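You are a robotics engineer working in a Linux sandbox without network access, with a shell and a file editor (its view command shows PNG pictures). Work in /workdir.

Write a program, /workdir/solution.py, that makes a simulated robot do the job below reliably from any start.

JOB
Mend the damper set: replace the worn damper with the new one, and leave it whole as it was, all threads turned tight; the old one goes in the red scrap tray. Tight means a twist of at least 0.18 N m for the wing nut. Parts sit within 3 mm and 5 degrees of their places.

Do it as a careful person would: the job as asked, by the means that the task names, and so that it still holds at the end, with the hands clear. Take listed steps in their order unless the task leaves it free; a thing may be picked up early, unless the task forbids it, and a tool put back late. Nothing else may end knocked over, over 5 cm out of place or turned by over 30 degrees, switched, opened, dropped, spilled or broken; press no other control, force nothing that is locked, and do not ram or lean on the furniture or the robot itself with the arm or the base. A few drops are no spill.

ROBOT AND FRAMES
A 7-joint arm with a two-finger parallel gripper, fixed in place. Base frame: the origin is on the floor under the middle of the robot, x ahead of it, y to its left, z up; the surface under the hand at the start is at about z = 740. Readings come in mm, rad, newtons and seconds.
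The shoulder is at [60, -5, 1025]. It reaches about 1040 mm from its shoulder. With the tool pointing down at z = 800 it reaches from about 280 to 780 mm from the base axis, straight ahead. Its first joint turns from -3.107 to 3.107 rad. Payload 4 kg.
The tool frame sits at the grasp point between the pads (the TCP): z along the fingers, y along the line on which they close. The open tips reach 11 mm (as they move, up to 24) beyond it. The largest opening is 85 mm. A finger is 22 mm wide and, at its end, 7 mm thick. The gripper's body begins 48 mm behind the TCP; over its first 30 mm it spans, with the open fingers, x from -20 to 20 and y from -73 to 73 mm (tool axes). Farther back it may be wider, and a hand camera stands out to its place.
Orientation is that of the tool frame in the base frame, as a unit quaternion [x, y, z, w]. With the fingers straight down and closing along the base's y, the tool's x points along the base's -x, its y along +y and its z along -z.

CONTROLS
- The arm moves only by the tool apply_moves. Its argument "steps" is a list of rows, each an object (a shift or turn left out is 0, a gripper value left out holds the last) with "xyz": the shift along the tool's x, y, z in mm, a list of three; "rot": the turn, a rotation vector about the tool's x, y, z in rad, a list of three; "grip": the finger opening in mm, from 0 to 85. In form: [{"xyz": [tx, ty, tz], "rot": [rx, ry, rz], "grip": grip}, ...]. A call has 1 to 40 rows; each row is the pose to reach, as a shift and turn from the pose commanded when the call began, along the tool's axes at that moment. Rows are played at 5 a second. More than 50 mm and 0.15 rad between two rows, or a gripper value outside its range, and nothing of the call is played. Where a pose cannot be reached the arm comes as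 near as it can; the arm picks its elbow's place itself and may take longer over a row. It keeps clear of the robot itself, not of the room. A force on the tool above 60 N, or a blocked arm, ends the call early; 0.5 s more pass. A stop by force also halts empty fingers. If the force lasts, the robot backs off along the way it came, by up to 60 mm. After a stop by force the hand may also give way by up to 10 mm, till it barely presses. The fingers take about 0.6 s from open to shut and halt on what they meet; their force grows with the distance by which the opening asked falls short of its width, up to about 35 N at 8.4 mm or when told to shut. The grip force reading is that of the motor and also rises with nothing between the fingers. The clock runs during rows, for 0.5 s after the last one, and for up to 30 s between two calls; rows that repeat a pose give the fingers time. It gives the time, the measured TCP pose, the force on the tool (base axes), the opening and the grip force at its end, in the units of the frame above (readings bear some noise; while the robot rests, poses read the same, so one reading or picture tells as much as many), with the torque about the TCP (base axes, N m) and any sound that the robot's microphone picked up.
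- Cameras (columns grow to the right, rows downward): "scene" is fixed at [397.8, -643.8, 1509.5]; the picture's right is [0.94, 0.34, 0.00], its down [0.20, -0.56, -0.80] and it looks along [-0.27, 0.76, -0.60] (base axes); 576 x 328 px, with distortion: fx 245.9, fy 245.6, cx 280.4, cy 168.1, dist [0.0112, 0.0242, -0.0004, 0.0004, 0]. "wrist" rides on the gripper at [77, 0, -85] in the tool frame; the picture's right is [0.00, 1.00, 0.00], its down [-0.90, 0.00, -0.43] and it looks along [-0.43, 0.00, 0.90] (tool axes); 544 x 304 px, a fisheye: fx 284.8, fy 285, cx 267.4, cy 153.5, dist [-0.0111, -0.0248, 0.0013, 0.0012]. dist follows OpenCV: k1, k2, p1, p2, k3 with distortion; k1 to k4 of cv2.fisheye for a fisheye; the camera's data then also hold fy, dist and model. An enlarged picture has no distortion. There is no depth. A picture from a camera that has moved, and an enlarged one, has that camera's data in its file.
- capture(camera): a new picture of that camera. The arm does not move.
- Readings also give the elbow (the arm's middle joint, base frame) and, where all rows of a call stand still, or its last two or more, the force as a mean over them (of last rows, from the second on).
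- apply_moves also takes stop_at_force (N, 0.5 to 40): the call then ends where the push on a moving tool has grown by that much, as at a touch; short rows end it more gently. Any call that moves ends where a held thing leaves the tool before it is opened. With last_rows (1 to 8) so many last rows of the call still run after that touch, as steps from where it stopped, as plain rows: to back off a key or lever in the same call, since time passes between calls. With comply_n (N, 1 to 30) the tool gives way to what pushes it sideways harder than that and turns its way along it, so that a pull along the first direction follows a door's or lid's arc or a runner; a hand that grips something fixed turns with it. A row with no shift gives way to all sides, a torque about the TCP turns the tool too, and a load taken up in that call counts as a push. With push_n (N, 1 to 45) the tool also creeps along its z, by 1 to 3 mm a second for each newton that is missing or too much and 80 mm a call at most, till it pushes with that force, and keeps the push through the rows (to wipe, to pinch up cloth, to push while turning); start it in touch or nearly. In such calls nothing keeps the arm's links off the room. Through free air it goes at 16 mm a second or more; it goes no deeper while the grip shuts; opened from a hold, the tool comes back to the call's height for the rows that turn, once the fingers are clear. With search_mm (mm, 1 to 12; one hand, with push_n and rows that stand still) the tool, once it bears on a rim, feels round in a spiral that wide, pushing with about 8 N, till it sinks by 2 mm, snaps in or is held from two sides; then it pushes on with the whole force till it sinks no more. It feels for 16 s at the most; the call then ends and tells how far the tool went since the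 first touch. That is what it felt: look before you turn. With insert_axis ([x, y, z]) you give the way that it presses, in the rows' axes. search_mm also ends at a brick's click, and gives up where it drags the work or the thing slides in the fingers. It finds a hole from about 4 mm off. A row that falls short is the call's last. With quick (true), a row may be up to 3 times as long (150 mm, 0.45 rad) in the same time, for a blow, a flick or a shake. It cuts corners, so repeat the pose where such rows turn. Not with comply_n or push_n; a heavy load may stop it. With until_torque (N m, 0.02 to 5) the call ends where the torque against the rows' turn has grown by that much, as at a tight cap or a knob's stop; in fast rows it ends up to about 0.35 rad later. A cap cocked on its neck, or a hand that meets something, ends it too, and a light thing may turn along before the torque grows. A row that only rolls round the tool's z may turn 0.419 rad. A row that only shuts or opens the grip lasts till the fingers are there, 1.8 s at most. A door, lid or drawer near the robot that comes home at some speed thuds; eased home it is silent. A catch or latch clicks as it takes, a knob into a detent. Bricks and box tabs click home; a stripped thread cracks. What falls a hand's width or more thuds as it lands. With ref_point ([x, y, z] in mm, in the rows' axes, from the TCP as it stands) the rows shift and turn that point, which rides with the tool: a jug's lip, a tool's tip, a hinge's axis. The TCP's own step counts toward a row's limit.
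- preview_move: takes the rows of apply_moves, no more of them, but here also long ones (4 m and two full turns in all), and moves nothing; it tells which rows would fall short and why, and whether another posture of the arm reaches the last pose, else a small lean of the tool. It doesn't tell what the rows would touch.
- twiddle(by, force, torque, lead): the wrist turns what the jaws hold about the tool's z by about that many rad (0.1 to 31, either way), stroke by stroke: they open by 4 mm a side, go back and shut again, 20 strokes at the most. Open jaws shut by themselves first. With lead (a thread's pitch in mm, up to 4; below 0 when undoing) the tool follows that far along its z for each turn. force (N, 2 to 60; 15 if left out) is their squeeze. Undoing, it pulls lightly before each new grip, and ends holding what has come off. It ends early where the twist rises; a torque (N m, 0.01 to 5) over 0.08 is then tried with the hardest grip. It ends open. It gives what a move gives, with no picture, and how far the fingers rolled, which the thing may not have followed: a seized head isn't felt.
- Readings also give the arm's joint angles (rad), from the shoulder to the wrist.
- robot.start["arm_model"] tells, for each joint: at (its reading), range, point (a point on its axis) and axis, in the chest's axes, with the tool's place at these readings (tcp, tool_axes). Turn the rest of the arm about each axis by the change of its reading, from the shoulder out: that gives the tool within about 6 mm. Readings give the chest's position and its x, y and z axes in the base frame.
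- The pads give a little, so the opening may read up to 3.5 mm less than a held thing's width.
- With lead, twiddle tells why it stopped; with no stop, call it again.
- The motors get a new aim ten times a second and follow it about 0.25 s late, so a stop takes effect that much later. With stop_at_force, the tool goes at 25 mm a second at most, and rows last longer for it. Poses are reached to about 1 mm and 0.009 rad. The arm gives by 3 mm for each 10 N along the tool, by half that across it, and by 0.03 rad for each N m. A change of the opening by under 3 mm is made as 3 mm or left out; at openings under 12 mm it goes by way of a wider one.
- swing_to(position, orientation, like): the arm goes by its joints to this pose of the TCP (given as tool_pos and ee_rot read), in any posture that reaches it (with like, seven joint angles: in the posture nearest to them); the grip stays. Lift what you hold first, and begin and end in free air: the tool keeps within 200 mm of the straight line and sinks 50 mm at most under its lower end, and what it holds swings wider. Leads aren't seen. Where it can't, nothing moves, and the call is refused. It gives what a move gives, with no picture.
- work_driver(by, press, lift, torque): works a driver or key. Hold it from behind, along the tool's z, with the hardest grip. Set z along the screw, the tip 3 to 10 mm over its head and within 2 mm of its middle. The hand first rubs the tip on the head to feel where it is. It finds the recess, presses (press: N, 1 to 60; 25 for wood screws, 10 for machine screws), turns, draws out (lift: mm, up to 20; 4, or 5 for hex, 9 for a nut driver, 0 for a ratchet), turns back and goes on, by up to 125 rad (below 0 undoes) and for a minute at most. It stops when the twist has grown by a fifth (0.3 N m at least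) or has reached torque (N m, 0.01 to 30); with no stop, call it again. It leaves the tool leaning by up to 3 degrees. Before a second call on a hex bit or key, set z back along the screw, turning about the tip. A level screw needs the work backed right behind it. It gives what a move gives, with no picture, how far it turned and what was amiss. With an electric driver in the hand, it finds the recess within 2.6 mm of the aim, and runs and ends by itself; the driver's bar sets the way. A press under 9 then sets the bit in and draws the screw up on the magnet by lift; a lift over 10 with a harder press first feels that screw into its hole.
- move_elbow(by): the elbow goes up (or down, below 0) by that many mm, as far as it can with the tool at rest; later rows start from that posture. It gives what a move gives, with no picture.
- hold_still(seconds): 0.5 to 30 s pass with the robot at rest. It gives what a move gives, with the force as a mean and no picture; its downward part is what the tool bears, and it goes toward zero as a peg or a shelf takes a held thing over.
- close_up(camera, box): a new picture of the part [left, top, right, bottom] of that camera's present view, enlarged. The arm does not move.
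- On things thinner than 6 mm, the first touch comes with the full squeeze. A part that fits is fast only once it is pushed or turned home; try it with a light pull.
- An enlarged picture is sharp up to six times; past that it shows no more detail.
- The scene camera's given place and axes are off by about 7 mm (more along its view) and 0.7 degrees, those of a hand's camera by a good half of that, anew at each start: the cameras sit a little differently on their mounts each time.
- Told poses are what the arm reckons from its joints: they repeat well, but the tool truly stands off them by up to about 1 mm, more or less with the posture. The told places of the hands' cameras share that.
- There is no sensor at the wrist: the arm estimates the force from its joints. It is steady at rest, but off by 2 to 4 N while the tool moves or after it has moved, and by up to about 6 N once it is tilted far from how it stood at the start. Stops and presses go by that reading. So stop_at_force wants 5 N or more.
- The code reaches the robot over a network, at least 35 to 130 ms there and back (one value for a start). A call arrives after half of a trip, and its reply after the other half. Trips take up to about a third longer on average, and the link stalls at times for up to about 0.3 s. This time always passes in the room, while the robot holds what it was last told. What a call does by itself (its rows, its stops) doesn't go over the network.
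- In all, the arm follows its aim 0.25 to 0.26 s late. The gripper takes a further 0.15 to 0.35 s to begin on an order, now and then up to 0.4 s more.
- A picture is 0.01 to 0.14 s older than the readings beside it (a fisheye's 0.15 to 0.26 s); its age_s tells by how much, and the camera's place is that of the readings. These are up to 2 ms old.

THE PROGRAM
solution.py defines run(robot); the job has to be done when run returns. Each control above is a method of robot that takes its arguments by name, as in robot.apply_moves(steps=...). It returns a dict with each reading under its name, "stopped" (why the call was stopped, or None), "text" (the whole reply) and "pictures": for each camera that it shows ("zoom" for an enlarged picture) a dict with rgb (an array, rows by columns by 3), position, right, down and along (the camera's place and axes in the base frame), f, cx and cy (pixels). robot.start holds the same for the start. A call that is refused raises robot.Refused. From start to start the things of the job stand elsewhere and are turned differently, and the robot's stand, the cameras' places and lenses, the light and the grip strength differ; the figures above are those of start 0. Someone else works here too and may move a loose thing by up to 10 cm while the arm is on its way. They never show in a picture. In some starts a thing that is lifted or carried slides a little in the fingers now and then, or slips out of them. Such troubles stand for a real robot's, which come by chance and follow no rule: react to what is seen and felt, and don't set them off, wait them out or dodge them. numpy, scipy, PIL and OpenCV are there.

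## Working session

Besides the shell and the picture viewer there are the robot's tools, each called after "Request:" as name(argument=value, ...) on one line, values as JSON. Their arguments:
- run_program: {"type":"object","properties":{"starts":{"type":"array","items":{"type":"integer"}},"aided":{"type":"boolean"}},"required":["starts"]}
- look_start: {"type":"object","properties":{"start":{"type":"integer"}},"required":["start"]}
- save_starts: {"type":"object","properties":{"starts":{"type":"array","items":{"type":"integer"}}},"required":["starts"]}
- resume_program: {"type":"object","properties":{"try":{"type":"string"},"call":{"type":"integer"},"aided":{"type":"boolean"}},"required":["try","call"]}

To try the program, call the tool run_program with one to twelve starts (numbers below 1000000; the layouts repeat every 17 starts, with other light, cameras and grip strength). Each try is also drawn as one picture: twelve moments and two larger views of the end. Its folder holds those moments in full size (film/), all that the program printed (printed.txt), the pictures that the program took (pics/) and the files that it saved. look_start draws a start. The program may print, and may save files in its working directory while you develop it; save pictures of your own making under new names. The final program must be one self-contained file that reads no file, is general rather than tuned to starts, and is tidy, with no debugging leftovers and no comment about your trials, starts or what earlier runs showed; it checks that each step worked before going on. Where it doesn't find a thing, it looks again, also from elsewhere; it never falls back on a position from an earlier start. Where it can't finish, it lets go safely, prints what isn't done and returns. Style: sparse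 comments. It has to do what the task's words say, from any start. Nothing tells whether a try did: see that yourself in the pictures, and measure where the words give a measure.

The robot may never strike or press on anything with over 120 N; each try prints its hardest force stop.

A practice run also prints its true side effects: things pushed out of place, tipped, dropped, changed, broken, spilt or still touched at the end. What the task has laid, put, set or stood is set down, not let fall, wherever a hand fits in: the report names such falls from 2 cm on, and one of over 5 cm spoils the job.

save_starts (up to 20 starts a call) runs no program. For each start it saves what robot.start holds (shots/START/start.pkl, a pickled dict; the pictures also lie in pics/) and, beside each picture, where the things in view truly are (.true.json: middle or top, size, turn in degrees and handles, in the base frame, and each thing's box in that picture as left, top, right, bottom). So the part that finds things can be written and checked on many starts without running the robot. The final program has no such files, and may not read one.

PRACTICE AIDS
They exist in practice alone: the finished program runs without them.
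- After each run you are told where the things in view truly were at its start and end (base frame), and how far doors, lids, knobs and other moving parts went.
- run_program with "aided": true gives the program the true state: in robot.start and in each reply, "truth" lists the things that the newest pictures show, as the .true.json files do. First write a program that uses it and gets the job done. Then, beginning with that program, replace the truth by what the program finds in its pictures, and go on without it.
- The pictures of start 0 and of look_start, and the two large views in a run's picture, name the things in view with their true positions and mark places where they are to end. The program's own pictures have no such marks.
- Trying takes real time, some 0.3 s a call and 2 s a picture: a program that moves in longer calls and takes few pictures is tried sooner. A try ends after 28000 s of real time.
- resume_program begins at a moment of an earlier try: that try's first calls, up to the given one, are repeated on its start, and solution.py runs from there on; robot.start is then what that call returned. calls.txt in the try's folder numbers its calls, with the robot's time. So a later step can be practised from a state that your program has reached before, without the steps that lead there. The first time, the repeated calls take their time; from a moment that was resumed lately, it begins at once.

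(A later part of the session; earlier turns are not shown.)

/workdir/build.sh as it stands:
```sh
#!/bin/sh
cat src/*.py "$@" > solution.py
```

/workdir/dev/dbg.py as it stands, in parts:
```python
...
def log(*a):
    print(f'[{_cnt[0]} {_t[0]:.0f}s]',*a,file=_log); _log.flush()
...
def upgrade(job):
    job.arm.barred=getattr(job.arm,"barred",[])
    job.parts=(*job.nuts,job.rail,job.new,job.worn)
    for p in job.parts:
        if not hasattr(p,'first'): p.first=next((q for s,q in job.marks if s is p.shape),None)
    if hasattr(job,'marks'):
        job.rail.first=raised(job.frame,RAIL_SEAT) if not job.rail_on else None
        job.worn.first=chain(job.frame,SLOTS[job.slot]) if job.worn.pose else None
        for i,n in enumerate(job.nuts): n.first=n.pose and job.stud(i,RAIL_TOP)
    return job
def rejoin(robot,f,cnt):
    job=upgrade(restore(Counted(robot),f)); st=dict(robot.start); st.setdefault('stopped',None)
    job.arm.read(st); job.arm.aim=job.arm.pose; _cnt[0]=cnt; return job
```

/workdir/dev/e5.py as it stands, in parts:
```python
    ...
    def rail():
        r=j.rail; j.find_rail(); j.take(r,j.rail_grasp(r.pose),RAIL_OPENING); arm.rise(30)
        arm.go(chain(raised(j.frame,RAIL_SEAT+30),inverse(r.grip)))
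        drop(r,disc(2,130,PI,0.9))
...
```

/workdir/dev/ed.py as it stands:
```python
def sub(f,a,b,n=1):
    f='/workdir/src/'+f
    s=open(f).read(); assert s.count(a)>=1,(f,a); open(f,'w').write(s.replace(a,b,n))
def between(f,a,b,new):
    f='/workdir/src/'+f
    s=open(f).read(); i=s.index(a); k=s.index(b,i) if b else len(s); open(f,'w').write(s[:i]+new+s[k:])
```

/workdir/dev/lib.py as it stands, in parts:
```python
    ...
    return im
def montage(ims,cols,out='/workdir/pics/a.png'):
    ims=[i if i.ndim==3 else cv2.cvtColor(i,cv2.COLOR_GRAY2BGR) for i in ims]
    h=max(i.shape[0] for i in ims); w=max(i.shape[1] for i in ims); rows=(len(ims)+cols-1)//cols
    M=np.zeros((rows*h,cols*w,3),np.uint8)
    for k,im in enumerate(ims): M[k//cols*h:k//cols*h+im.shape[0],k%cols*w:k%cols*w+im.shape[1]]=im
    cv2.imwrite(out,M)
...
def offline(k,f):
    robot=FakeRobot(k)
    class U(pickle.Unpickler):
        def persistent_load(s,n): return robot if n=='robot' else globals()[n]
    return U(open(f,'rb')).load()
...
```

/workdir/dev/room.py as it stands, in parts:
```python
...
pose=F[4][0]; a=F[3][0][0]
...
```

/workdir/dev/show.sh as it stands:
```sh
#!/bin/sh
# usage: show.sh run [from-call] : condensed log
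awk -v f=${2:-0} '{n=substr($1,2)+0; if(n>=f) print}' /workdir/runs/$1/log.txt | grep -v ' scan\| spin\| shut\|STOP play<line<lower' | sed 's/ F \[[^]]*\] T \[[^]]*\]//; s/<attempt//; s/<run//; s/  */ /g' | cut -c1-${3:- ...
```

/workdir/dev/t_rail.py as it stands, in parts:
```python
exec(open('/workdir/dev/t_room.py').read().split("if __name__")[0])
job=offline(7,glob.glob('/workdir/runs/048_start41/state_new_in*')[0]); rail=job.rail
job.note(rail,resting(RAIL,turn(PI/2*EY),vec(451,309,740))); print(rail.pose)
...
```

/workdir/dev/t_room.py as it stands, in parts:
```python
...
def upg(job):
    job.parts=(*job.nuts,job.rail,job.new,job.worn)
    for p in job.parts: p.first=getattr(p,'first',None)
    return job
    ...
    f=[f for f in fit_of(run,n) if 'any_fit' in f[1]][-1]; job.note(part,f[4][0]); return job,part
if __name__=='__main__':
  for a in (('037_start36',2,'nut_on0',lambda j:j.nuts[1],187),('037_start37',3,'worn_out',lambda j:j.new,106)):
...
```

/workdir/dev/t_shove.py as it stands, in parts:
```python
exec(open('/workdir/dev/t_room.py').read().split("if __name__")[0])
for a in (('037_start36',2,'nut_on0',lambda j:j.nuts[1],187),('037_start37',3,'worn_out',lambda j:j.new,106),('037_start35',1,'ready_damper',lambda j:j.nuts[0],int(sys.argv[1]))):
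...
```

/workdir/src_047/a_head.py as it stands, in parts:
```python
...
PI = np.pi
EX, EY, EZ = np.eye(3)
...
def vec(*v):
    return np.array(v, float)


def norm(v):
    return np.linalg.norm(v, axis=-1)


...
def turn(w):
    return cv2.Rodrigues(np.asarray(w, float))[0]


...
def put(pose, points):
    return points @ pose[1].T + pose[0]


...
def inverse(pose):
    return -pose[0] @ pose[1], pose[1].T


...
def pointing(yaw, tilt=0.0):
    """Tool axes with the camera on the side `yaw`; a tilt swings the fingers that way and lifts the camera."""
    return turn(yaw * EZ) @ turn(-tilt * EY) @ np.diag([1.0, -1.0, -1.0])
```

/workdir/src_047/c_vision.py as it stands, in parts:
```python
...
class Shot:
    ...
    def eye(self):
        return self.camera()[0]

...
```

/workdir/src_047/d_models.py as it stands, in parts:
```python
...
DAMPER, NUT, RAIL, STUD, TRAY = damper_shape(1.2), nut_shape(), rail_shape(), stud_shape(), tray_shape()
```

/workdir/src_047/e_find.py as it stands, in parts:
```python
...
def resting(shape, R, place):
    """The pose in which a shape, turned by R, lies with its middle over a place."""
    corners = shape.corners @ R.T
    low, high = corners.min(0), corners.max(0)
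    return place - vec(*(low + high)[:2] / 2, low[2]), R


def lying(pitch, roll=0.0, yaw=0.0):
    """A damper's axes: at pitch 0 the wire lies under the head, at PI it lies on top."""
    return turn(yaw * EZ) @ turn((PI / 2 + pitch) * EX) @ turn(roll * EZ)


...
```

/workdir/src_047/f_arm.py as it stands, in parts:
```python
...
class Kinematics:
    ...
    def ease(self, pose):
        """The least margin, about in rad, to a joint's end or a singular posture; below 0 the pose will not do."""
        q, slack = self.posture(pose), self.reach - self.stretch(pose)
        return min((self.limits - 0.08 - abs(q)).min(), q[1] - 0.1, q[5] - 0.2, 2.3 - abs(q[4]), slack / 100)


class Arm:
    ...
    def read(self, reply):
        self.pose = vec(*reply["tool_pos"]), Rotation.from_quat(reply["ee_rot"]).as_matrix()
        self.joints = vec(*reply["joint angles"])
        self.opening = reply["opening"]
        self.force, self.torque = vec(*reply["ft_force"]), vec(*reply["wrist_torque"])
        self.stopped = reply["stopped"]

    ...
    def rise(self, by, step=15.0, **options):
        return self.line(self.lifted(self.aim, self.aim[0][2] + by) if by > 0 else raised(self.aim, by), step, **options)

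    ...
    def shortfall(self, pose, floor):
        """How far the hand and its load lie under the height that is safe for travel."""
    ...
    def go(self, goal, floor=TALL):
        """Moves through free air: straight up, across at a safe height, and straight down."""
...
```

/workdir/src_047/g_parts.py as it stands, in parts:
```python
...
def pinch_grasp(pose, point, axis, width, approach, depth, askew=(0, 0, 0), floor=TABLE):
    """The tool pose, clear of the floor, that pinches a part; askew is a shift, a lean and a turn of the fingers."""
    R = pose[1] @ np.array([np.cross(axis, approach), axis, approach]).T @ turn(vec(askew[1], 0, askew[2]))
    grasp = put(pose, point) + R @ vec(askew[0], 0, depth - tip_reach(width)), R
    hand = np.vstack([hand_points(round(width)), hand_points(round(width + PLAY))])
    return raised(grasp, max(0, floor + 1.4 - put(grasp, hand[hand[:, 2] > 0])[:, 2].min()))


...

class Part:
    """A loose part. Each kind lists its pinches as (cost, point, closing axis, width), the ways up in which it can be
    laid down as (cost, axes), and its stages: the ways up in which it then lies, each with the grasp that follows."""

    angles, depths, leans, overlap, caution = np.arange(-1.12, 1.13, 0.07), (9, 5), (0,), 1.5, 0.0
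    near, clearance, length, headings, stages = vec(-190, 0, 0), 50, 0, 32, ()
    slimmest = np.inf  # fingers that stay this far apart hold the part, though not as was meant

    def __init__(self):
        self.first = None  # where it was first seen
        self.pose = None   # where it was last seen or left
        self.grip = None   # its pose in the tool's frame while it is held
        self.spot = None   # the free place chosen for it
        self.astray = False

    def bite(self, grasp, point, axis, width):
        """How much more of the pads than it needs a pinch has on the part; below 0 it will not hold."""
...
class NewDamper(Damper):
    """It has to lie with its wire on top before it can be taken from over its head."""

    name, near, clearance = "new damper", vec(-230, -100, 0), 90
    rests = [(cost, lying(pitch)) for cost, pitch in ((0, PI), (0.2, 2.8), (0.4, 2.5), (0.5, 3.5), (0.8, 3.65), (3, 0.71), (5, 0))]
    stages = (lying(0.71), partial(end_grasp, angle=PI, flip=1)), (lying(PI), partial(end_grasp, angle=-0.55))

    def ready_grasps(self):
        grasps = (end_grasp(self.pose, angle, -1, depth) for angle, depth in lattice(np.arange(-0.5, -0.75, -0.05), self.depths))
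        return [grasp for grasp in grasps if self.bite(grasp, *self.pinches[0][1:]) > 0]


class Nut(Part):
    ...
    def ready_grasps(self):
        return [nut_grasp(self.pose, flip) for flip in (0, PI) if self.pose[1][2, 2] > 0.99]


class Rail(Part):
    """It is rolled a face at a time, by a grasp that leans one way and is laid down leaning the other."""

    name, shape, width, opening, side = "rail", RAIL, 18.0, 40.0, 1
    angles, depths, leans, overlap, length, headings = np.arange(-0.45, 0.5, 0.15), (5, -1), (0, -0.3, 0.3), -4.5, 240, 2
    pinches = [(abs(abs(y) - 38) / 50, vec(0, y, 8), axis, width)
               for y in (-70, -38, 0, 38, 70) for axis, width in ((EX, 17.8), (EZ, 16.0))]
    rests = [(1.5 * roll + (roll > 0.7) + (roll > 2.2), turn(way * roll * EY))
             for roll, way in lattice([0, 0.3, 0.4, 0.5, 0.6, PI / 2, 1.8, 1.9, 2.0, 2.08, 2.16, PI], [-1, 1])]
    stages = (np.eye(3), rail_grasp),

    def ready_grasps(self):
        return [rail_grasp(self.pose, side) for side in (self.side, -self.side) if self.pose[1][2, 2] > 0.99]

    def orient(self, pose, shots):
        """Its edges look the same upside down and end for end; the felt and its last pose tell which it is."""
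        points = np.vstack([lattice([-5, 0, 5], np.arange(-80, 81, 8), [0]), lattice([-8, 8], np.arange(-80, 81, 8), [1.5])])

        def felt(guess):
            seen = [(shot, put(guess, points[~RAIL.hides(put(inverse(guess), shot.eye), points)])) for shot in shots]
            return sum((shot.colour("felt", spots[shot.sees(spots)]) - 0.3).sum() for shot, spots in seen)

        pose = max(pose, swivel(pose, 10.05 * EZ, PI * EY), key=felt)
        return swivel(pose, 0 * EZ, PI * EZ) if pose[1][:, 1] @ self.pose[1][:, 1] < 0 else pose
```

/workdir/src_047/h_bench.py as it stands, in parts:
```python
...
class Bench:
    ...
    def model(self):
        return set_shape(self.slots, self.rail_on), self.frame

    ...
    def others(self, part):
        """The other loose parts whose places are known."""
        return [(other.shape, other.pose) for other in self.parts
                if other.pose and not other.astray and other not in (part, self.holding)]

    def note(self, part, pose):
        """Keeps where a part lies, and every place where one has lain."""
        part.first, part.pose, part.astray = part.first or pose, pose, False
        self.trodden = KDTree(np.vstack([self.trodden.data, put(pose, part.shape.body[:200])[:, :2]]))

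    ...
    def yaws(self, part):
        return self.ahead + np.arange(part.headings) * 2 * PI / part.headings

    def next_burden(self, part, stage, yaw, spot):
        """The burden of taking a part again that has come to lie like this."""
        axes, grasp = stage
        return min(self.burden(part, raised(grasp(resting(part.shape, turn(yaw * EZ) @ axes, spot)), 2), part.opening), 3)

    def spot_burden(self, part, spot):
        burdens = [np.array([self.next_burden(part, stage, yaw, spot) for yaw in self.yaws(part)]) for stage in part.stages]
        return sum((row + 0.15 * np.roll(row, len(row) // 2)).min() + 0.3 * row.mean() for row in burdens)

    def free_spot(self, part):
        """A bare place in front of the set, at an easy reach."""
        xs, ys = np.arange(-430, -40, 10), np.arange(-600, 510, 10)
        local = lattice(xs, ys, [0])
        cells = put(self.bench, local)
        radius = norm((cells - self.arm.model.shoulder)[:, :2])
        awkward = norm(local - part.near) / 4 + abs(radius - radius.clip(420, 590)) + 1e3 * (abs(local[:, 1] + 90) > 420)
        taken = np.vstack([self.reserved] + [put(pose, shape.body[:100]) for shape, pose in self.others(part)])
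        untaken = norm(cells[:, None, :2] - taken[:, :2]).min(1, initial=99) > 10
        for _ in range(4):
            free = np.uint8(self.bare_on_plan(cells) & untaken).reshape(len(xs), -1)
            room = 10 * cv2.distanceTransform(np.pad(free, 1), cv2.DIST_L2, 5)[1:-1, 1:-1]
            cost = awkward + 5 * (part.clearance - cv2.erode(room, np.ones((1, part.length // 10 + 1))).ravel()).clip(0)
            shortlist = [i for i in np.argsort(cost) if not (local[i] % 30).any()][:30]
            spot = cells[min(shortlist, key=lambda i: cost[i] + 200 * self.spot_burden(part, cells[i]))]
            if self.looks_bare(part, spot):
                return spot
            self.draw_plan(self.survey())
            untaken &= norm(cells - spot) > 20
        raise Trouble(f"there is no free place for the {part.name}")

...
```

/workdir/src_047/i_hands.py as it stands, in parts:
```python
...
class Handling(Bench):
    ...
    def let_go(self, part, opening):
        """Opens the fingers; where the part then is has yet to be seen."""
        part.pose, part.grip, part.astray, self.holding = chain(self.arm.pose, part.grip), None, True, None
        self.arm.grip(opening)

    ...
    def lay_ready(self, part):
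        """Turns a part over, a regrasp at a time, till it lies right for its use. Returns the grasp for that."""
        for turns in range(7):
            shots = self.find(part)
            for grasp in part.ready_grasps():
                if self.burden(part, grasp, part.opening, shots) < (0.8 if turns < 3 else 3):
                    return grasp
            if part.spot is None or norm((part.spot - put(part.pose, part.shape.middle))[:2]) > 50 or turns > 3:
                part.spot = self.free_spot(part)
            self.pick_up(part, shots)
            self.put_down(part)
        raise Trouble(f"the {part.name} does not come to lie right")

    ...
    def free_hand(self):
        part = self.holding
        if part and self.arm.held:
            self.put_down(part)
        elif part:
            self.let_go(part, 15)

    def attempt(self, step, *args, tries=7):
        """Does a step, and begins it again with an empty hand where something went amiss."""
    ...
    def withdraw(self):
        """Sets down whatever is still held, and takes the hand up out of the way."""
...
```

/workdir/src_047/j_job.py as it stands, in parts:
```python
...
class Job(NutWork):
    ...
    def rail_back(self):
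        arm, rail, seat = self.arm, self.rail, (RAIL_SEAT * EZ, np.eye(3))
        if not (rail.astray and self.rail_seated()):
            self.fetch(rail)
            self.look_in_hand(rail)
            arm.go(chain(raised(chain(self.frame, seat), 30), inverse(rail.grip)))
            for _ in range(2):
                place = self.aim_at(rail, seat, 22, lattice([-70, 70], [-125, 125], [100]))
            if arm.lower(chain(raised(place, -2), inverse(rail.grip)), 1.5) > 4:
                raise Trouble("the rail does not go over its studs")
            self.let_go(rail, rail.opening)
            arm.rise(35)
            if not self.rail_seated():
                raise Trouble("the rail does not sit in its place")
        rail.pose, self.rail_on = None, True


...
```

```bash
cd /workdir && cat > /tmp/p.py <<'EOF'
exec(open('/workdir/dev/ed.py').read())
sub('g_parts.py','''class Part:
''','''def rolling_grasp(pose, roll):
    """Takes a rail that lies rolled over, leaning toward its top."""
    R = turn((0.3 * np.sign(roll) - roll) * EY)
    return pinch_grasp(pose, vec(0, -38, 8), R[:, 0], 17, -R[:, 2], 5)


class Part:
''')
sub('g_parts.py','''and its stages: the ways up in which it then lies, each with the grasp that follows."""''','''and its stages: the ways up in which it then lies, from the last one back, each with the
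    grasp that follows."""''')
sub('g_parts.py','''        self.astray = False

''','''        self.shunned = []  # places where it could not be turned over
        self.astray = False

    @property
    def upright(self):
        return self.pose[1][2, 2] > 0.99

''')
sub('g_parts.py','for flip in (0, PI) if self.pose[1][2, 2] > 0.99]','for flip in (0, PI) if self.upright]')
sub('g_parts.py','for side in (self.side, -self.side) if self.pose[1][2, 2] > 0.99]','for side in (self.side, -self.side) if self.upright]')
sub('g_parts.py','stages = (lying(0.71), partial(end_grasp, angle=PI, flip=1)), (lying(PI), partial(end_grasp, angle=-0.55))','stages = (lying(PI), partial(end_grasp, angle=-0.55)), (lying(0.71), partial(end_grasp, angle=PI, flip=1))')
sub('g_parts.py','stages = (np.eye(3), rail_grasp),\n','stages = (np.eye(3), rail_grasp), *((turn(roll * EY), partial(rolling_grasp, roll=roll)) for roll in (PI / 2, -PI / 2, PI))\n')
sub('h_bench.py','''        burdens = [np.array([self.next_burden(part, stage, yaw, spot) for yaw in self.yaws(part)]) for stage in part.stages]
''','''        stages = part.stages[:1] if part.upright else part.stages
        burdens = [np.array([self.next_burden(part, stage, yaw, spot) for yaw in self.yaws(part)]) for stage in stages]
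''')
sub('h_bench.py','''        taken = np.vstack([self.reserved] +''','''        awkward += sum(20 * (60 - norm(cells - spot)).clip(0) for spot in part.shunned)
        clearance = part.clearance if part.upright else 90
        taken = np.vstack([self.reserved] +''')
sub('h_bench.py','5 * (part.clearance - cv2','5 * (clearance - cv2')
sub('i_hands.py','''            if part.spot is None or norm((part.spot - put(part.pose, part.shape.middle))[:2]) > 50 or turns > 3:
''','''            if turns == 4:
                part.shunned.append(part.spot)
            if part.spot is None or norm((part.spot - put(part.pose, part.shape.middle))[:2]) > 50 or turns > 3:
''')
EOF
python3 /tmp/p.py
sed -i 's/^    job.parts=(\*job.nuts,job.rail,job.new,job.worn)$/&\n    for p in job.parts: p.shunned=getattr(p,"shunned",[])/' dev/dbg.py dev/t_room.py
dev/show.sh 048_start43 560 220 | awk '{n=substr($1,2)+0; if(n<=745) print}' | grep -v 'likely\|TROUBLE attempt' | head -60
```

```text
[560 868s] fit best:see_in_slot<new_in DAMPER [70, 71] 0.82 [580.1 98.6 825.4] up[ 0. -0. 1.] hd-0
[560 868s] colour gold 0.0
[560 868s] colour gold 0.02
[560 868s] TRUE slot new damper [580.0, 94.0, 802.0] -90.0 1
[560 868s] TRUE slot worn damper [467.0, 344.0, 755.0] -45.0 90
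[560 868s] seated True [-0.06 -0.34 -0.16] [-0. -0. -0.]
[560 868s] SAVED new_in
[560 868s] STEP rail_back []
[568 882s] fit best:glance<find<lay_ready RAIL [72, 73] 0.95 [309.9 381.6 740.8] up[0. 0. 1.] hd-1
[568 882s] found rail [309.9 381.6 740.8] up[0. 0. 1.] hd-1
[568 882s] TRUE damper rail [309.0, 382.0, 748.0] -90.0 0
[573 891s] fit reach_for<take<fetch RAIL [74] 0.84 [310.5 381.4 740.9] up[0. 0.01 1. ] hd-1 d [ 0.6 -0.2 0. ] [0.2 0. 0.1]
[575 894s] lower reach_for<take<fetch left 0.0 p [310.1 418.6 767.3] err [-0.63 -0.72 0.3 ] [-0.32 -0.16 -0.12] g 40.3 q [ 0.81 0.82 -0.35 1.69 0.4 0.71 0.19] 
[578 896s] hold take<fetch<rail_back rail 17.9 tool z [ 0. 0. -1.]
[581 899s] fit look_in_hand<rail_back RAIL [75] 0.87 [-38.5 -0.5 26.4] up[-0. -0.01 -1. ] hd90 d [ 0.3 0.2 -0.1] [0.1 0.4 0. ]
[587 907s] fit look_in_hand<aim_at<rail_back RAIL [76] 0.85 [-38.6 -0.4 26.5] up[-0. 0.01 -1. ] hd90 d [-0.1 0. 0.1] [ 0. -0.9 -0.1]
[587 907s] fit aim_at<rail_back SET [76] 0.37 [580.1 109.2 740.8] up[-0. -0. 1.] hd-0 d [-0. -0.2 -0.1] [-0. -0. -0.2]
[595 913s] fit look_in_hand<aim_at<rail_back RAIL [77] 0.67 [-38.7 -0.4 26.5] up[-0. 0.01 -1. ] hd90 d [-0. 0.1 0. ] [ 0. -0. -0.1]
[595 913s] fit best:look_in_hand<aim_at<rail_back RAIL [77] 0.76 [-37.2 -0.4 33.1] up[ 0. -0.08 -1. ] hd90
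[595 913s] fit aim_at<rail_back SET [77] 0.49 [579.9 109.1 740.8] up[-0. -0. 1.] hd-0 d [-0.2 -0.4 -0.1] [ 0. -0. -0.]
[604 924s] lower rail_back left 4.2 p [580.4 149. 873. ] err [0.2 0. 0. ] [ 0. -0.16 0.17] g 17.9 q [ 0.11 0.76 -0.38 1.38 0.37 1.1 1. ] 
[604 924s] TROUBLE rail_back<run the rail does not go over its studs
[609 931s] spot rail [341. 350. 740.] [-240. 240. 0.]
[611 932s] fit look_in_hand<lay<put_down RAIL [79] 0.91 [-37.2 -0.4 33.1] up[ 0. -0.07 -1. ] hd90 d [-0.1 -0. 0. ] [-0. -0.3 -0.2]
[611 932s] way rail [341. 350.3 740. ] up[0. 0. 1.] hd-0 tool z [ 0. -0.07 -1. ]
[616 940s] fit look_in_hand<lay<put_down RAIL [80] 0.82 [-37.3 -0.4 33.1] up[ 0. -0.07 -1. ] hd90 d [-0.1 0. -0. ] [ 0. -0. 0.]
[620 947s] lower lay<put_down<free_hand left 6.9 p [341.4 390.3 771.2] err [-0.4 -0.2 -0.1] [0. 0. 0.] g 17.9 q [ 0.9 0.79 -0.11 1.66 0.18 0.75 0.45] 
[622 949s] let go rail [341.2 350.7 740.9] up[0. 0. 1.] hd-0
[633 964s] fit best:glance<find<lay_ready RAIL [81, 82] 0.96 [341.3 349.5 740.7] up[0. 0. 1.] hd-0
[633 964s] found rail [341.3 349.5 740.7] up[0. 0. 1.] hd-0
[633 964s] TRUE damper rail [340.0, 350.0, 748.0] -90.0 0
[638 973s] fit reach_for<take<fetch RAIL [83] 0.82 [341.8 349.4 740.7] up[0. 0.01 1. ] hd0 d [ 0.6 -0.2 0. ] [0.3 0. 0.2]
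[640 976s] lower reach_for<take<fetch left 0.0 p [341.5 386.8 766.3] err [-0.27 -0.45 -0.53] [ 0.08 0.08 -0.2 ] g 39.9 q [ 0.72 0.8 -0.35 1.73 0.4 0.68 0.29] 
[644 980s] hold take<fetch<rail_back rail 17.9 tool z [-0. 0. -1.]
[647 982s] fit look_in_hand<rail_back RAIL [84] 0.98 [-38.3 -0. 26. ] up[-0. -0.02 -1. ] hd90 d [-0.4 -0.1 -0. ] [-0.1 0.5 0. ]
[652 989s] fit look_in_hand<aim_at<rail_back RAIL [85] 0.84 [-38.7 -0.1 26. ] up[-0. -0.03 -1. ] hd90 d [-0.5 -0.1 -0. ] [-0. 0.7 -0. ]
[652 989s] fit aim_at<rail_back SET [85] 0.39 [580. 109.1 740.8] up[ 0. -0. 1.] hd-0 d [-0.1 -0.3 -0.1] [-0. -0.1 -0.2]
[660 995s] fit look_in_hand<aim_at<rail_back RAIL [86] 0.85 [-38.7 -0.1 26. ] up[-0. -0.03 -1. ] hd90 d [ 0. -0. -0.] [-0. 0.1 -0. ]
[660 995s] fit aim_at<rail_back SET [86] 0.38 [579.6 109.3 741. ] up[-0. -0. 1.] hd-0 d [-0.5 -0.2 0.1] [-0. -0. -0.2]
[669 1006s] lower rail_back left 4.9 p [580. 149.3 868.6] err [-0.1 0. -0.1] [ 0.08 -0.08 0.08] g 17.9 q [ 0.09 0.76 -0.38 1.38 0.34 1.08 1.02] 
[669 1006s] TROUBLE rail_back<run the rail does not go over its studs
[674 1013s] spot rail [341. 350. 740.] [-240. 240. 0.]
[676 1014s] fit look_in_hand<lay<put_down RAIL [88] 0.91 [-38.5 -0.1 26. ] up[-0. -0.03 -1. ] hd90 d [ 0.2 0. -0. ] [ 0. 0.1 -0. ]
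[676 1014s] way rail [341. 350.3 740. ] up[0. 0. 1.] hd-0 tool z [-0. -0.03 -1. ]
[681 1021s] fit look_in_hand<lay<put_down RAIL [89] 0.93 [-38.6 -0.1 26. ] up[-0. -0.03 -1. ] hd90 d [-0. -0. 0.] [0. 0.1 0.1]
[685 1028s] lower lay<put_down<free_hand left 9.5 p [341.4 390.6 768.2] err [ 0. -0.1 0. ] [ 0. 0.16 -0. ] g 17.9 q [ 0.87 0.79 -0.14 1.69 0.18 0.71 0.46] 
[687 1030s] let go rail [341.2 351. 743.7] up[ 0. -0. 1.] hd-0
[699 1046s] fit best:glance<find<lay_ready RAIL [90, 91] 0.92 [340.9 351.2 740.8] up[-0. 0. 1.] hd-0
[699 1046s] found rail [340.9 351.2 740.8] up[-0. 0. 1.] hd-0
[699 1046s] TRUE damper rail [340.0, 352.0, 748.0] -90.0 0
[704 1055s] fit reach_for<take<fetch RAIL [92] 0.84 [341.5 351. 740.8] up[-0. 0.01 1. ] hd0 d [ 0.6 -0.2 0. ] [0.3 0. 0.2]
[706 1058s] lower reach_for<take<fetch left 0.0 p [341.4 389. 766.3] err [-0.11 0.09 -0.63] [-0.16 -0.32 -0.19] g 40.3 q [ 0.69 0.82 -0.41 1.72 0.47 0.7 0.22] 
[710 1062s] hold take<fetch<rail_back rail 17.9 tool z [ 0. 0.01 -1. ]
[713 1064s] fit look_in_hand<rail_back RAIL [93] 0.89 [-37.9 -0.1 25.3] up[ 0. -0.01 -1. ] hd90 d [-0. -0. -0.] [0. 0.3 0.1]
[720 1073s] fit look_in_hand<aim_at<rail_back RAIL [94] 0.87 [-38.1 -0. 25.3] up[ 0. 0.01 -1. ] hd90 d [-0.1 0.1 0.1] [ 0.1 -0.8 -0.1]
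[720 1073s] fit aim_at<rail_back SET [94] 0.38 [579.7 109.2 740.8] up[-0. -0. 1.] hd-0 d [-0.4 -0.2 -0.1] [-0. -0. -0.2]
[728 1079s] fit look_in_hand<aim_at<rail_back RAIL [95] 0.89 [-38.1 -0.1 25.4] up[ 0. 0.01 -1. ] hd90 d [-0. -0.1 0. ] [-0. -0.2 0. ]
[728 1079s] fit aim_at<rail_back SET [95] 0.41 [580.2 109.7 740.7] up[-0. 0. 1.] hd-0 d [ 0.1 0.3 -0.2] [ 0.1 0. -0. ]
[735 1088s] lower rail_back left 1.6 p [580.8 147.1 866.1] err [0. 0. 0.] [0. 0. 0.] g 17.9 q [ 0.05 0.75 -0.39 1.42 0.3 1.02 1.06] 
[736 1089s] let go rail [580.8 109.1 840.6] up[ 0. -0.01 1. ] hd-0
```

```bash
cd /workdir && grep -h -o 'lower rail_back left [0-9.]*' runs/0[34]*/log.txt | awk '{printf "%s ",$NF}'; echo; grep -h -o 'lower insert[a-z_<]* left [0-9.]*' runs/0[34]*/log.txt | awk '{printf "%s ",$NF}'; echo; grep -h -o 'lower start_nut[a-z_<]* left [0-9.]*' runs/0[34]*/log.txt | awk '{printf "%s ",$NF}'; echo;  grep -h 'TROUBLE' runs/03[0-3]*/log.txt runs/048*/log.txt | grep -v 'TROUBLE attempt' | cut -d' ' -f4- | sed 's/<[a-z_<]*//' | sort | uniq -c | sort -rn; for r in runs/048*; do grep -A1 'spin -0.16' $r/log.txt | sed 's/.*T \[\([^]]*\)\].*/\1/' | awk '/opened/{printf "%.2f  ",t-$NF;next} NF==3{t=$3}'; echo; done
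```

```text
26.7 26.8 26.7 26.6 26.8 25.9 26.0 0.0 0.0 25.2 0.0 0.0 26.0 25.8 27.5 0.0 0.0 0.0 0.0 0.0 0.0 0.0 0.0 0.0 25.7 0.0 0.0 0.0 0.0 0.0 0.0 0.0 1.7 0.0 0.0 25.4 0.0 0.0 0.0 29.0 3.6 25.4 0.0 0.0 0.0 0.0 
1.2 2.4 2.1 0.0 1.9 2.3 1.8 1.9 0.0 1.9 1.6 1.5 1.9 2.0 0.0 0.0 1.9 1.9 1.9 2.1 2.4 2.8 0.0 2.1 0.0 2.1 2.0 2.1 1.6 1.6 2.0 2.1 1.7 2.0 1.8 1.5 1.5 1.9 2.1 1.9 2.3 1.6 0.0 1.6 2.2 0.0 2.8 1.8 1.7 0.0 2.0 1.7 2.1 1.8 1.9 
     17 check_hold a part slipped out of the fingers
      4 reach_for the rail is not where it was
      3 swing the arm finds no way
      3 lay_ready the rail does not come to lie right
      2 reach_for the wing nut is not where it was
      2 rail_back the rail does not go over its studs
      2 go the way up is barred
      1 reach_for the fingers do not get round the new damper
      1 insert the new damper's wire does not find its bushing
      1 find the new damper is nowhere to be seen
      1 close_on the fingers miss the new damper
0.66  -0.01  0.78  

0.57  0.52  
0.40  0.45  0.39  1.01  0.34  0.55  
0.47  0.23  0.77  
0.47  0.13  0.60  
0.56  0.35  0.62  
0.48  0.46  
```

```bash
cd /workdir && grep -h -o 'lower rail_back[a-z<_]* left [0-9.]*' runs/0[34]*/log.txt | awk '{printf "%s ",$NF}'; echo; cat > /tmp/p.py <<'EOF'
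exec(open('/workdir/dev/ed.py').read())
sub('j_job.py','inverse(rail.grip)), 1.5) > 4:','inverse(rail.grip)), 1.5) > 9:')
EOF
python3 /tmp/p.py; grep -h 'look_in_hand<aim_at<rail_back' runs/0[34]*/log.txt | grep -o 'up\[[^]]*\]' | tr -d '[]up' | awk '{printf "%s ",$2}'; echo; sed -n 704,708p runs/048_start41/calls.txt; sed -n 566,569p runs/048_start41/calls.txt; cat dev/e10.py
```

```text
0.0 0.0 1.7 1.1 0.0 0.0 3.2 0.0 0.0 1.6 0.0 0.0 0.0 1.5 0.0 0.0 0.0 1.6 1.8 0.0 1.5 0.0 0.0 4.2 4.9 1.6 0.0 1.8 0.0 0.0 
-0. 0. -0.02 -0.02 -0.03 -0.03 -0. -0. -0.01 -0.01 -0. -0.01 -0.01 -0.02 -0. 0. -0. 0. -0.01 -0.01 -0.02 -0.02 -0.02 -0.02 -0.01 0.01 0.01 -0.01 -0.01 -0. -0. -0.03 -0.02 0. 0. -0. 0. -0.01 -0.01 -0. -0. -0.02 -0.02 -0.01 -0.01 -0. -0. 0.01 0.01 -0.08 -0.03 -0.03 0.01 0.01 -0.01 -0.01 -0. -0.01 0. -0. -0.01 -0. 
704 1167.8 s move_elbow
705 1168.9 s hold_still
706 1169.1 s close_up
707 1178.9 s apply_moves
708 1180.0 s hold_still
566 943.2 s apply_moves
567 944.4 s hold_still
568 944.5 s close_up
569 947.1 s apply_moves


def run(robot):
    t=robot.start['t']; D='/workdir/runs/'
    import glob
    g=lambda p:glob.glob(D+p+'*')[0]
    if t<700:
        job=rejoin(robot,g('037_start35/state_ready_damper'),358); n=job.nuts[0]
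        n.first=job.stud(0,RAIL_TOP); n.pose=job.stud(0,RAIL_TOP); n.astray=True; n.near=put(inverse(job.bench), job.beside(0)[0]) * EY - 190 * EX
        with suppress(Trouble): job.attempt(job.park,n,tries=5)
    elif t<1500:
        job=rejoin(robot,g('037_start37/state_worn_out'),702); job.new.astray=True; job.new.pose=chain(job.frame,(vec(-15,4,200),np.eye(3)))
        with suppress(Trouble): job.attempt(job.new_in,tries=2)
    else:
        job=rejoin(robot,g('037_start36/state_nut_on0'),1253); n=job.nuts[1]; n.astray=True; n.pose=(job.beside(1)[0],np.eye(3))
        with suppress(Trouble): job.attempt(job.park,n,tries=5)
    job.withdraw()
```

```bash
cd /workdir && cat > /tmp/e.py <<'EOF'


import glob, random
def run(robot):
    job=rejoin(robot,glob.glob('/workdir/runs/048_start41/state_new_in*')[0],706); arm=job.arm; LIMIT[0]=9000
    part=job.rail; part.astray=True; rnd=random.Random(5)
    for k in range(5):
        c0=_cnt[0]
        try: job.attempt(job.fetch,part,tries=7)
        except Trouble as e: print('FAILED',k,e); break
        print(k,_cnt[0]-c0,end=' | '); log('LOOP',k,_cnt[0]-c0)
        if k==4: break
        for _ in range(200):
            p=put(job.bench,vec(rnd.uniform(-230,-170),rnd.uniform(-200,100),rnd.uniform(90,120)))
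            yaw=job.ahead+PI/2+rnd.uniform(-.4,.4)
            g=(p,turn(rnd.choice([-1,1])*rnd.uniform(.85,1.1)*turn(yaw*EZ)[:,0])@pointing(yaw))
            if arm.model.ease(g)>.2 and arm.shortfall(g,10)<0 and all(norm(q[0][:2]-p[:2])>70 for s,q in job.others(part)): break
        try:
            arm.go(g); job.let_go(part,arm.held+20); arm.rise(30)
        except Trouble: job.free_hand()
    job.attempt(job.rail_back)
    job.withdraw()
EOF
./build.sh dev/dbg.py /tmp/e.py
```

```text
(no output)
```

Request:
resume_program(try="048_start41", call=706, aided=true)

```text
start 41: the program crashed; ended at 2273 s after 683 calls; force stops 0; side effects: none; picture: runs/049_start41/film.png
truly, at the start (base frame, mm): damper middle [630.0, 382.0, 802.0], turned -90.0 degrees; damper middle [630.0, 353.0, 802.0], turned -90.0 degrees; damper middle [630.0, 324.0, 802.0], turned -90.0 degrees; new damper middle [531.0, 163.0, 751.0], turned 16.0 degrees; damper middle [630.0, 266.0, 802.0], turned -90.0 degrees; damper middle [630.0, 237.0, 802.0], turned -90.0 degrees; damper rail middle [630.0, 310.0, 848.0], turned -90.0 degrees; wing nut middle [630.0, 418.0, 865.0], turned -90.0 degrees; wing nut middle [630.0, 202.0, 865.0], turned -90.0 degrees; worn damper middle [630.0, 295.0, 802.0], turned -90.0 degrees; red scrap tray top [517.0, 552.0, 744.0], turned 70.0 degrees
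truly, at the end (base frame, mm): damper middle [630.0, 382.0, 802.0], turned -90.0 degrees; damper middle [630.0, 353.0, 802.0], turned -90.0 degrees; damper middle [630.0, 324.0, 802.0], turned -90.0 degrees; new damper middle [630.0, 295.0, 802.0], turned -90.0 degrees; damper middle [630.0, 266.0, 802.0], turned -90.0 degrees; damper middle [630.0, 237.0, 802.0], turned -90.0 degrees; damper rail middle [422.0, 280.0, 748.0], turned 91.0 degrees; wing nut middle [299.0, 458.0, 749.0], turned 135.0 degrees; wing nut middle [360.0, 309.0, 749.0], turned -68.0 degrees; worn damper middle [520.0, 548.0, 755.0], turned -19.0 degrees; red scrap tray top [519.0, 552.0, 744.0], turned 70.0 degrees; scrap tray middle [519.0, 552.0, 752.0], turned -110.0 degrees; damper stand middle [631.0, 62.0, 766.0], turned -105.0 degrees; key slip middle [640.0, 1.0, 757.0], turned 0.0 degrees; bass key block middle [612.0, -57.0, 784.0], turned -90.0 degrees
FAILED 0 the rail is not where it was
Traceback (most recent call last):
  File "solution.py", line 2165, in run
    job.attempt(job.rail_back)
    ~~~~~~~~~~~^^^^^^^^^^^^^^^
  File "solution.py", line 2122, in _attempt
    log('STEP',step.__name__,[getattr(x,'name',x) for x in a]); r=_att(self,step,*a,**k)
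                                                                  ~~~~^^^^^^^^^^^^^^^^^^
  File "solution.py", line 1697, in attempt
    raise last
<run_path>.Trouble: the rail is not where it was
```

```bash
cd /workdir; dev/show.sh 049_start41 706 200 | grep 'LOOP\|TROUBLE\|found\|hold\|way \|SHOVE\|spot \|LOCATED\|BARE' | grep -v 'TROUBLE attempt' | grep -v 'LOCATED rail \[' | cut -c1-130 | head -90
```

```text
[746 1232s] found rail [366.1 239.3 756.2] up[ 0.03 -0. -1. ] hd160
[749 1245s] spot rail [421. 339. 740.] [-210. 30. 0.]
[758 1260s] hold take<pick_up<lay_ready rail 18.4 tool z [-0.31 0.11 -0.95]
[761 1262s] way rail [420.9 339. 756. ] up[ 0. 0. -1.] hd-180 tool z [-0.22 -0.03 -0.98]
[785 1295s] found rail [420.1 339.2 756.2] up[ 0. -0. -1.] hd180
[796 1312s] hold take<pick_up<lay_ready rail 18.4 tool z [-0.3 -0. -0.95]
[799 1315s] way rail [413.6 339. 755.6] up[-0.87 0. -0.49] hd-180 tool z [ 0.73 -0.17 -0.67]
[887 1473s] found rail [421.8 342.6 756.2] up[ 0.03 -0. -1. ] hd173
[899 1500s] hold take<pick_up<lay_ready rail 18.4 tool z [ 0.27 -0.03 -0.96]
[902 1502s] way rail [420.9 339. 756. ] up[ 0. 0. -1.] hd-180 tool z [ 0.23 0. -0.97]
[924 1533s] found rail [418.7 338.3 756.4] up[ 0. -0. -1.] hd179
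[935 1546s] hold take<pick_up<lay_ready rail 18.4 tool z [-0.29 0.01 -0.96]
[938 1549s] way rail [420.9 339. 756. ] up[ 0. 0. -1.] hd-180 tool z [-0.19 -0. -0.98]
[961 1580s] found rail [422.9 339.3 759.8] up[ 0. 0.03 -1. ] hd178
[965 1590s] spot rail [421. 279. 740.] [-210. -30. 0.]
[978 1607s] TROUBLE close_on<take<pick_up<lay_ready the fingers miss the rail
[1033 1697s] found rail [410.3 340.3 756.4] up[ 0.02 -0. -1. ] hd-178
[1036 1711s] spot rail [421. 279. 740.] [-210. -30. 0.]
[1041 1719s] TROUBLE reach_for<take<pick_up<lay_ready the rail is not where it was
[1051 1733s] found rail [409.4 340.2 756.5] up[ 0.02 -0. -1. ] hd-179
[1054 1739s] spot rail [421. 279. 740.] [-210. -30. 0.]
[1065 1754s] hold take<pick_up<lay_ready rail 18.4 tool z [-0.31 -0.01 -0.95]
[1068 1756s] way rail [421.1 279. 756. ] up[ 0. 0. -1.] hd-180 tool z [-0.21 -0.08 -0.97]
[1069 1758s] TROUBLE check_hold<play<line<go a part slipped out of the fingers
[1122 1844s] found rail [410.5 348.3 749.6] up[ 1. -0. 0.01] hd12
[1125 1858s] spot rail [421. 279. 740.] [-210. -30. 0.]
[1136 1874s] hold take<pick_up<lay_ready rail 17.3 tool z [ 0.3 -0.1 -0.95]
[1139 1876s] way rail [413. 279. 748.9] up[1. 0. 0.] hd-180 tool z [-0.19 0.17 -0.97]
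[1160 1912s] found rail [412.1 278.5 749.6] up[1. 0. 0.] hd128
[1171 1925s] hold take<pick_up<lay_ready rail 17.3 tool z [-0.29 0. -0.96]
[1174 1928s] way rail [416.1 279. 744.7] up[0.56 0. 0.83] hd-180 tool z [ 0.68 -0.03 -0.74]
[1208 1994s] found rail [408.9 279.6 747.7] up[1. 0. 0.] hd150
[1220 2015s] TROUBLE close_on<take<pick_up<lay_ready the fingers miss the rail
[1230 2029s] found rail [430.3 279.9 747.7] up[-1. 0. -0.] hd-33
[1236 2041s] TROUBLE reach_for<take<pick_up<lay_ready the rail is not where it was
[1244 2053s] found rail [410.3 279.7 747.5] up[1. 0. 0.] hd120
[1256 2068s] TROUBLE close_on<take<pick_up<lay_ready the fingers miss the rail
[1265 2082s] found rail [432. 279.9 747.6] up[-1. 0. -0.] hd-73
[1270 2088s] TROUBLE reach_for<take<pick_up<lay_ready the rail is not where it was
[1278 2100s] found rail [411.8 279.8 747.7] up[1. 0. 0.] hd97
[1291 2121s] TROUBLE close_on<take<pick_up<lay_ready the fingers miss the rail
[1301 2136s] found rail [433.6 280.1 747.8] up[-1. 0. 0.] hd-133
[1306 2147s] TROUBLE reach_for<take<pick_up<lay_ready the rail is not where it was
[1316 2161s] found rail [413.4 279.9 747.7] up[ 1. 0. -0.] hd42
[1329 2176s] TROUBLE close_on<take<pick_up<lay_ready the fingers miss the rail
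[1339 2190s] found rail [436. 280.4 747.4] up[-1. 0. 0.] hd-134
[1345 2197s] TROUBLE reach_for<take<pick_up<lay_ready the rail is not where it was
[1354 2210s] found rail [435.9 280.3 747.7] up[-1. 0. 0.] hd-147
[1359 2221s] TROUBLE reach_for<take<pick_up<lay_ready the rail is not where it was
[1368 2235s] found rail [436.1 280.2 747.6] up[-1. 0. 0.] hd-135
[1373 2246s] TROUBLE reach_for<take<pick_up<lay_ready the rail is not where it was
[1383 2261s] found rail [436.1 280.3 747.5] up[-1. 0. 0.] hd-143
[1389 2272s] TROUBLE reach_for<take<pick_up<lay_ready the rail is not where it was
```

```bash
cd /workdir && for s in RAIL NUT DAMPER; do echo $s; grep -h "best:glance.* $s " runs/03[0-3]*/log.txt runs/048*/log.txt | sed 's/.*\] \([01]\.[0-9]*\) \[.*/\1/' | sort -n | tr '\n' ' '; echo; done; dev/show.sh 049_start41 1170 200 | grep 'glance\|TRUE' | cut -c1-130 | head -12
cat > dev/t_rail.py <<'EOF'
exec(open('/workdir/dev/t_room.py').read().split("if __name__")[0])
job=upg(offline(7,glob.glob('/workdir/runs/048_start41/state_new_in*')[0])); rail=job.rail
job.note(rail,resting(RAIL,turn(PI*EY),vec(366,239,740)))
st=[(turn(r*EY),partial(rolling_grasp,roll=r)) for r in (PI/2,PI)]+[(turn(2.0*EY),partial(rolling_grasp,roll=PI)),(turn(.5*EY),partial(rolling_grasp,roll=PI/2))]
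print('front',job.front)
for y in range(-420,300,60):
    print(y,end=': ')
    for x in range(-330,-140,30):
        spot=put(job.bench,vec(x,y,0))
        print(''.join(str(int(job.next_burden(rail,s,yaw,spot)+.6)) for yaw in job.yaws(rail) for s in st[0::3]),end='  ')
    print()
im=np.uint8(job.plan*255); im=cv2.cvtColor(im,cv2.COLOR_GRAY2BGR)
for s,p in job.others(rail)+[(RAIL,rail.pose)]:
    for q in put(inverse(job.bench),put(p,s.points)): im[int((q[0]+600)/5+1.5),int((q[1]+650)/5+1.5)]=(0,0,255)
cv2.imwrite('/workdir/pics/a.png',cv2.resize(im,None,fx=3,fy=3,interpolation=0))
EOF
python3 dev/t_rail.py
```

```text
RAIL
0.0 0.03 0.04 0.06 0.1 0.1 0.24 0.26 0.26 0.6 0.61 0.61 0.61 0.62 0.64 0.82 0.83 0.85 0.86 0.87 0.87 0.87 0.88 0.88 0.88 0.88 0.88 0.88 0.89 0.89 0.9 0.9 0.91 0.92 0.92 0.92 0.94 0.94 0.95 0.95 0.95 0.95 0.95 0.96 0.96 0.96 0.97 0.97 0.97 0.98 0.98 0.98 0.98 0.98 0.98 0.99 0.99 0.99 1.0 1.0 1.0 1.0 
NUT
0.0 0.0 0.0 0.45 0.56 0.66 0.68 0.71 0.71 0.72 0.73 0.73 0.73 0.73 0.73 0.73 0.73 0.74 0.74 0.74 0.74 0.74 0.74 0.74 0.74 0.75 0.75 0.75 0.75 0.75 0.75 0.76 0.76 0.76 0.76 0.76 0.76 0.76 0.76 0.77 0.77 0.77 0.77 0.77 0.78 0.78 0.78 0.78 0.79 0.79 0.79 0.8 0.8 0.82 
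DAMPER

[1208 1994s] fit best:glance<find<lay_ready RAIL [94, 95] 0.27 [415.5 279.7 743.2] up[0.57 0.01 0.82] hd179
[1208 1994s] fit best:glance<find<lay_ready RAIL [94, 95] 0.73 [429. 280. 747.8] up[-1. 0. -0.] hd-30
[1208 1994s] TRUE damper rail [415.0, 280.0, 748.0] 91.0 0
[1230 2029s] fit best:glance<find<lay_ready RAIL [97, 98] 0.71 [410.2 279.7 747.6] up[1. 0. 0.] hd147
[1230 2029s] TRUE damper rail [417.0, 280.0, 748.0] 90.0 0
[1244 2053s] fit best:glance<find<lay_ready RAIL [100, 101] 0.72 [430.4 279.9 747.5] up[-1. 0. -0.] hd-60
[1244 2053s] TRUE damper rail [417.0, 280.0, 748.0] 90.0 0
[1265 2082s] fit best:glance<find<lay_ready RAIL [103, 104] 0.74 [411.9 279.9 747.6] up[1. 0. 0.] hd107
[1265 2082s] TRUE damper rail [418.0, 280.0, 748.0] 90.0 0
[1278 2100s] fit best:glance<find<lay_ready RAIL [106, 107] 0.74 [431.9 279.8 747.7] up[-1. 0. -0.] hd-83
[1278 2100s] TRUE damper rail [418.0, 280.0, 748.0] 90.0 0
[1301 2136s] fit best:glance<find<lay_ready RAIL [109, 110] 0.71 [413.5 279.9 747.8] up[ 1. 0. -0.] hd47
front -380.0
-420: 0330  0330  0330  0330  0333  0333  3333  
-360: 0330  0330  0330  0330  0333  0333  3333  
-300: 0330  0330  0330  0330  0330  1331  3333  
-240: 0330  0330  0330  0330  0330  0330  0333  
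-180: 0330  0330  0330  0330  0333  0333  0333  
-120: 0330  0310  0330  0330  0333  0333  3313  
-60: 0313  0333  0313  0330  0333  3333  3313  
0: 0313  0310  0130  0130  0333  3313  3113  
60: 0110  3130  0330  3331  0333  3313  3013  
120: 0033  0030  0031  0033  0033  3013  3013  
180: 3331  3333  0333  0333  0033  0033  0033  
240: 0033  0033  0033  3033  3033  3313  3333  
```

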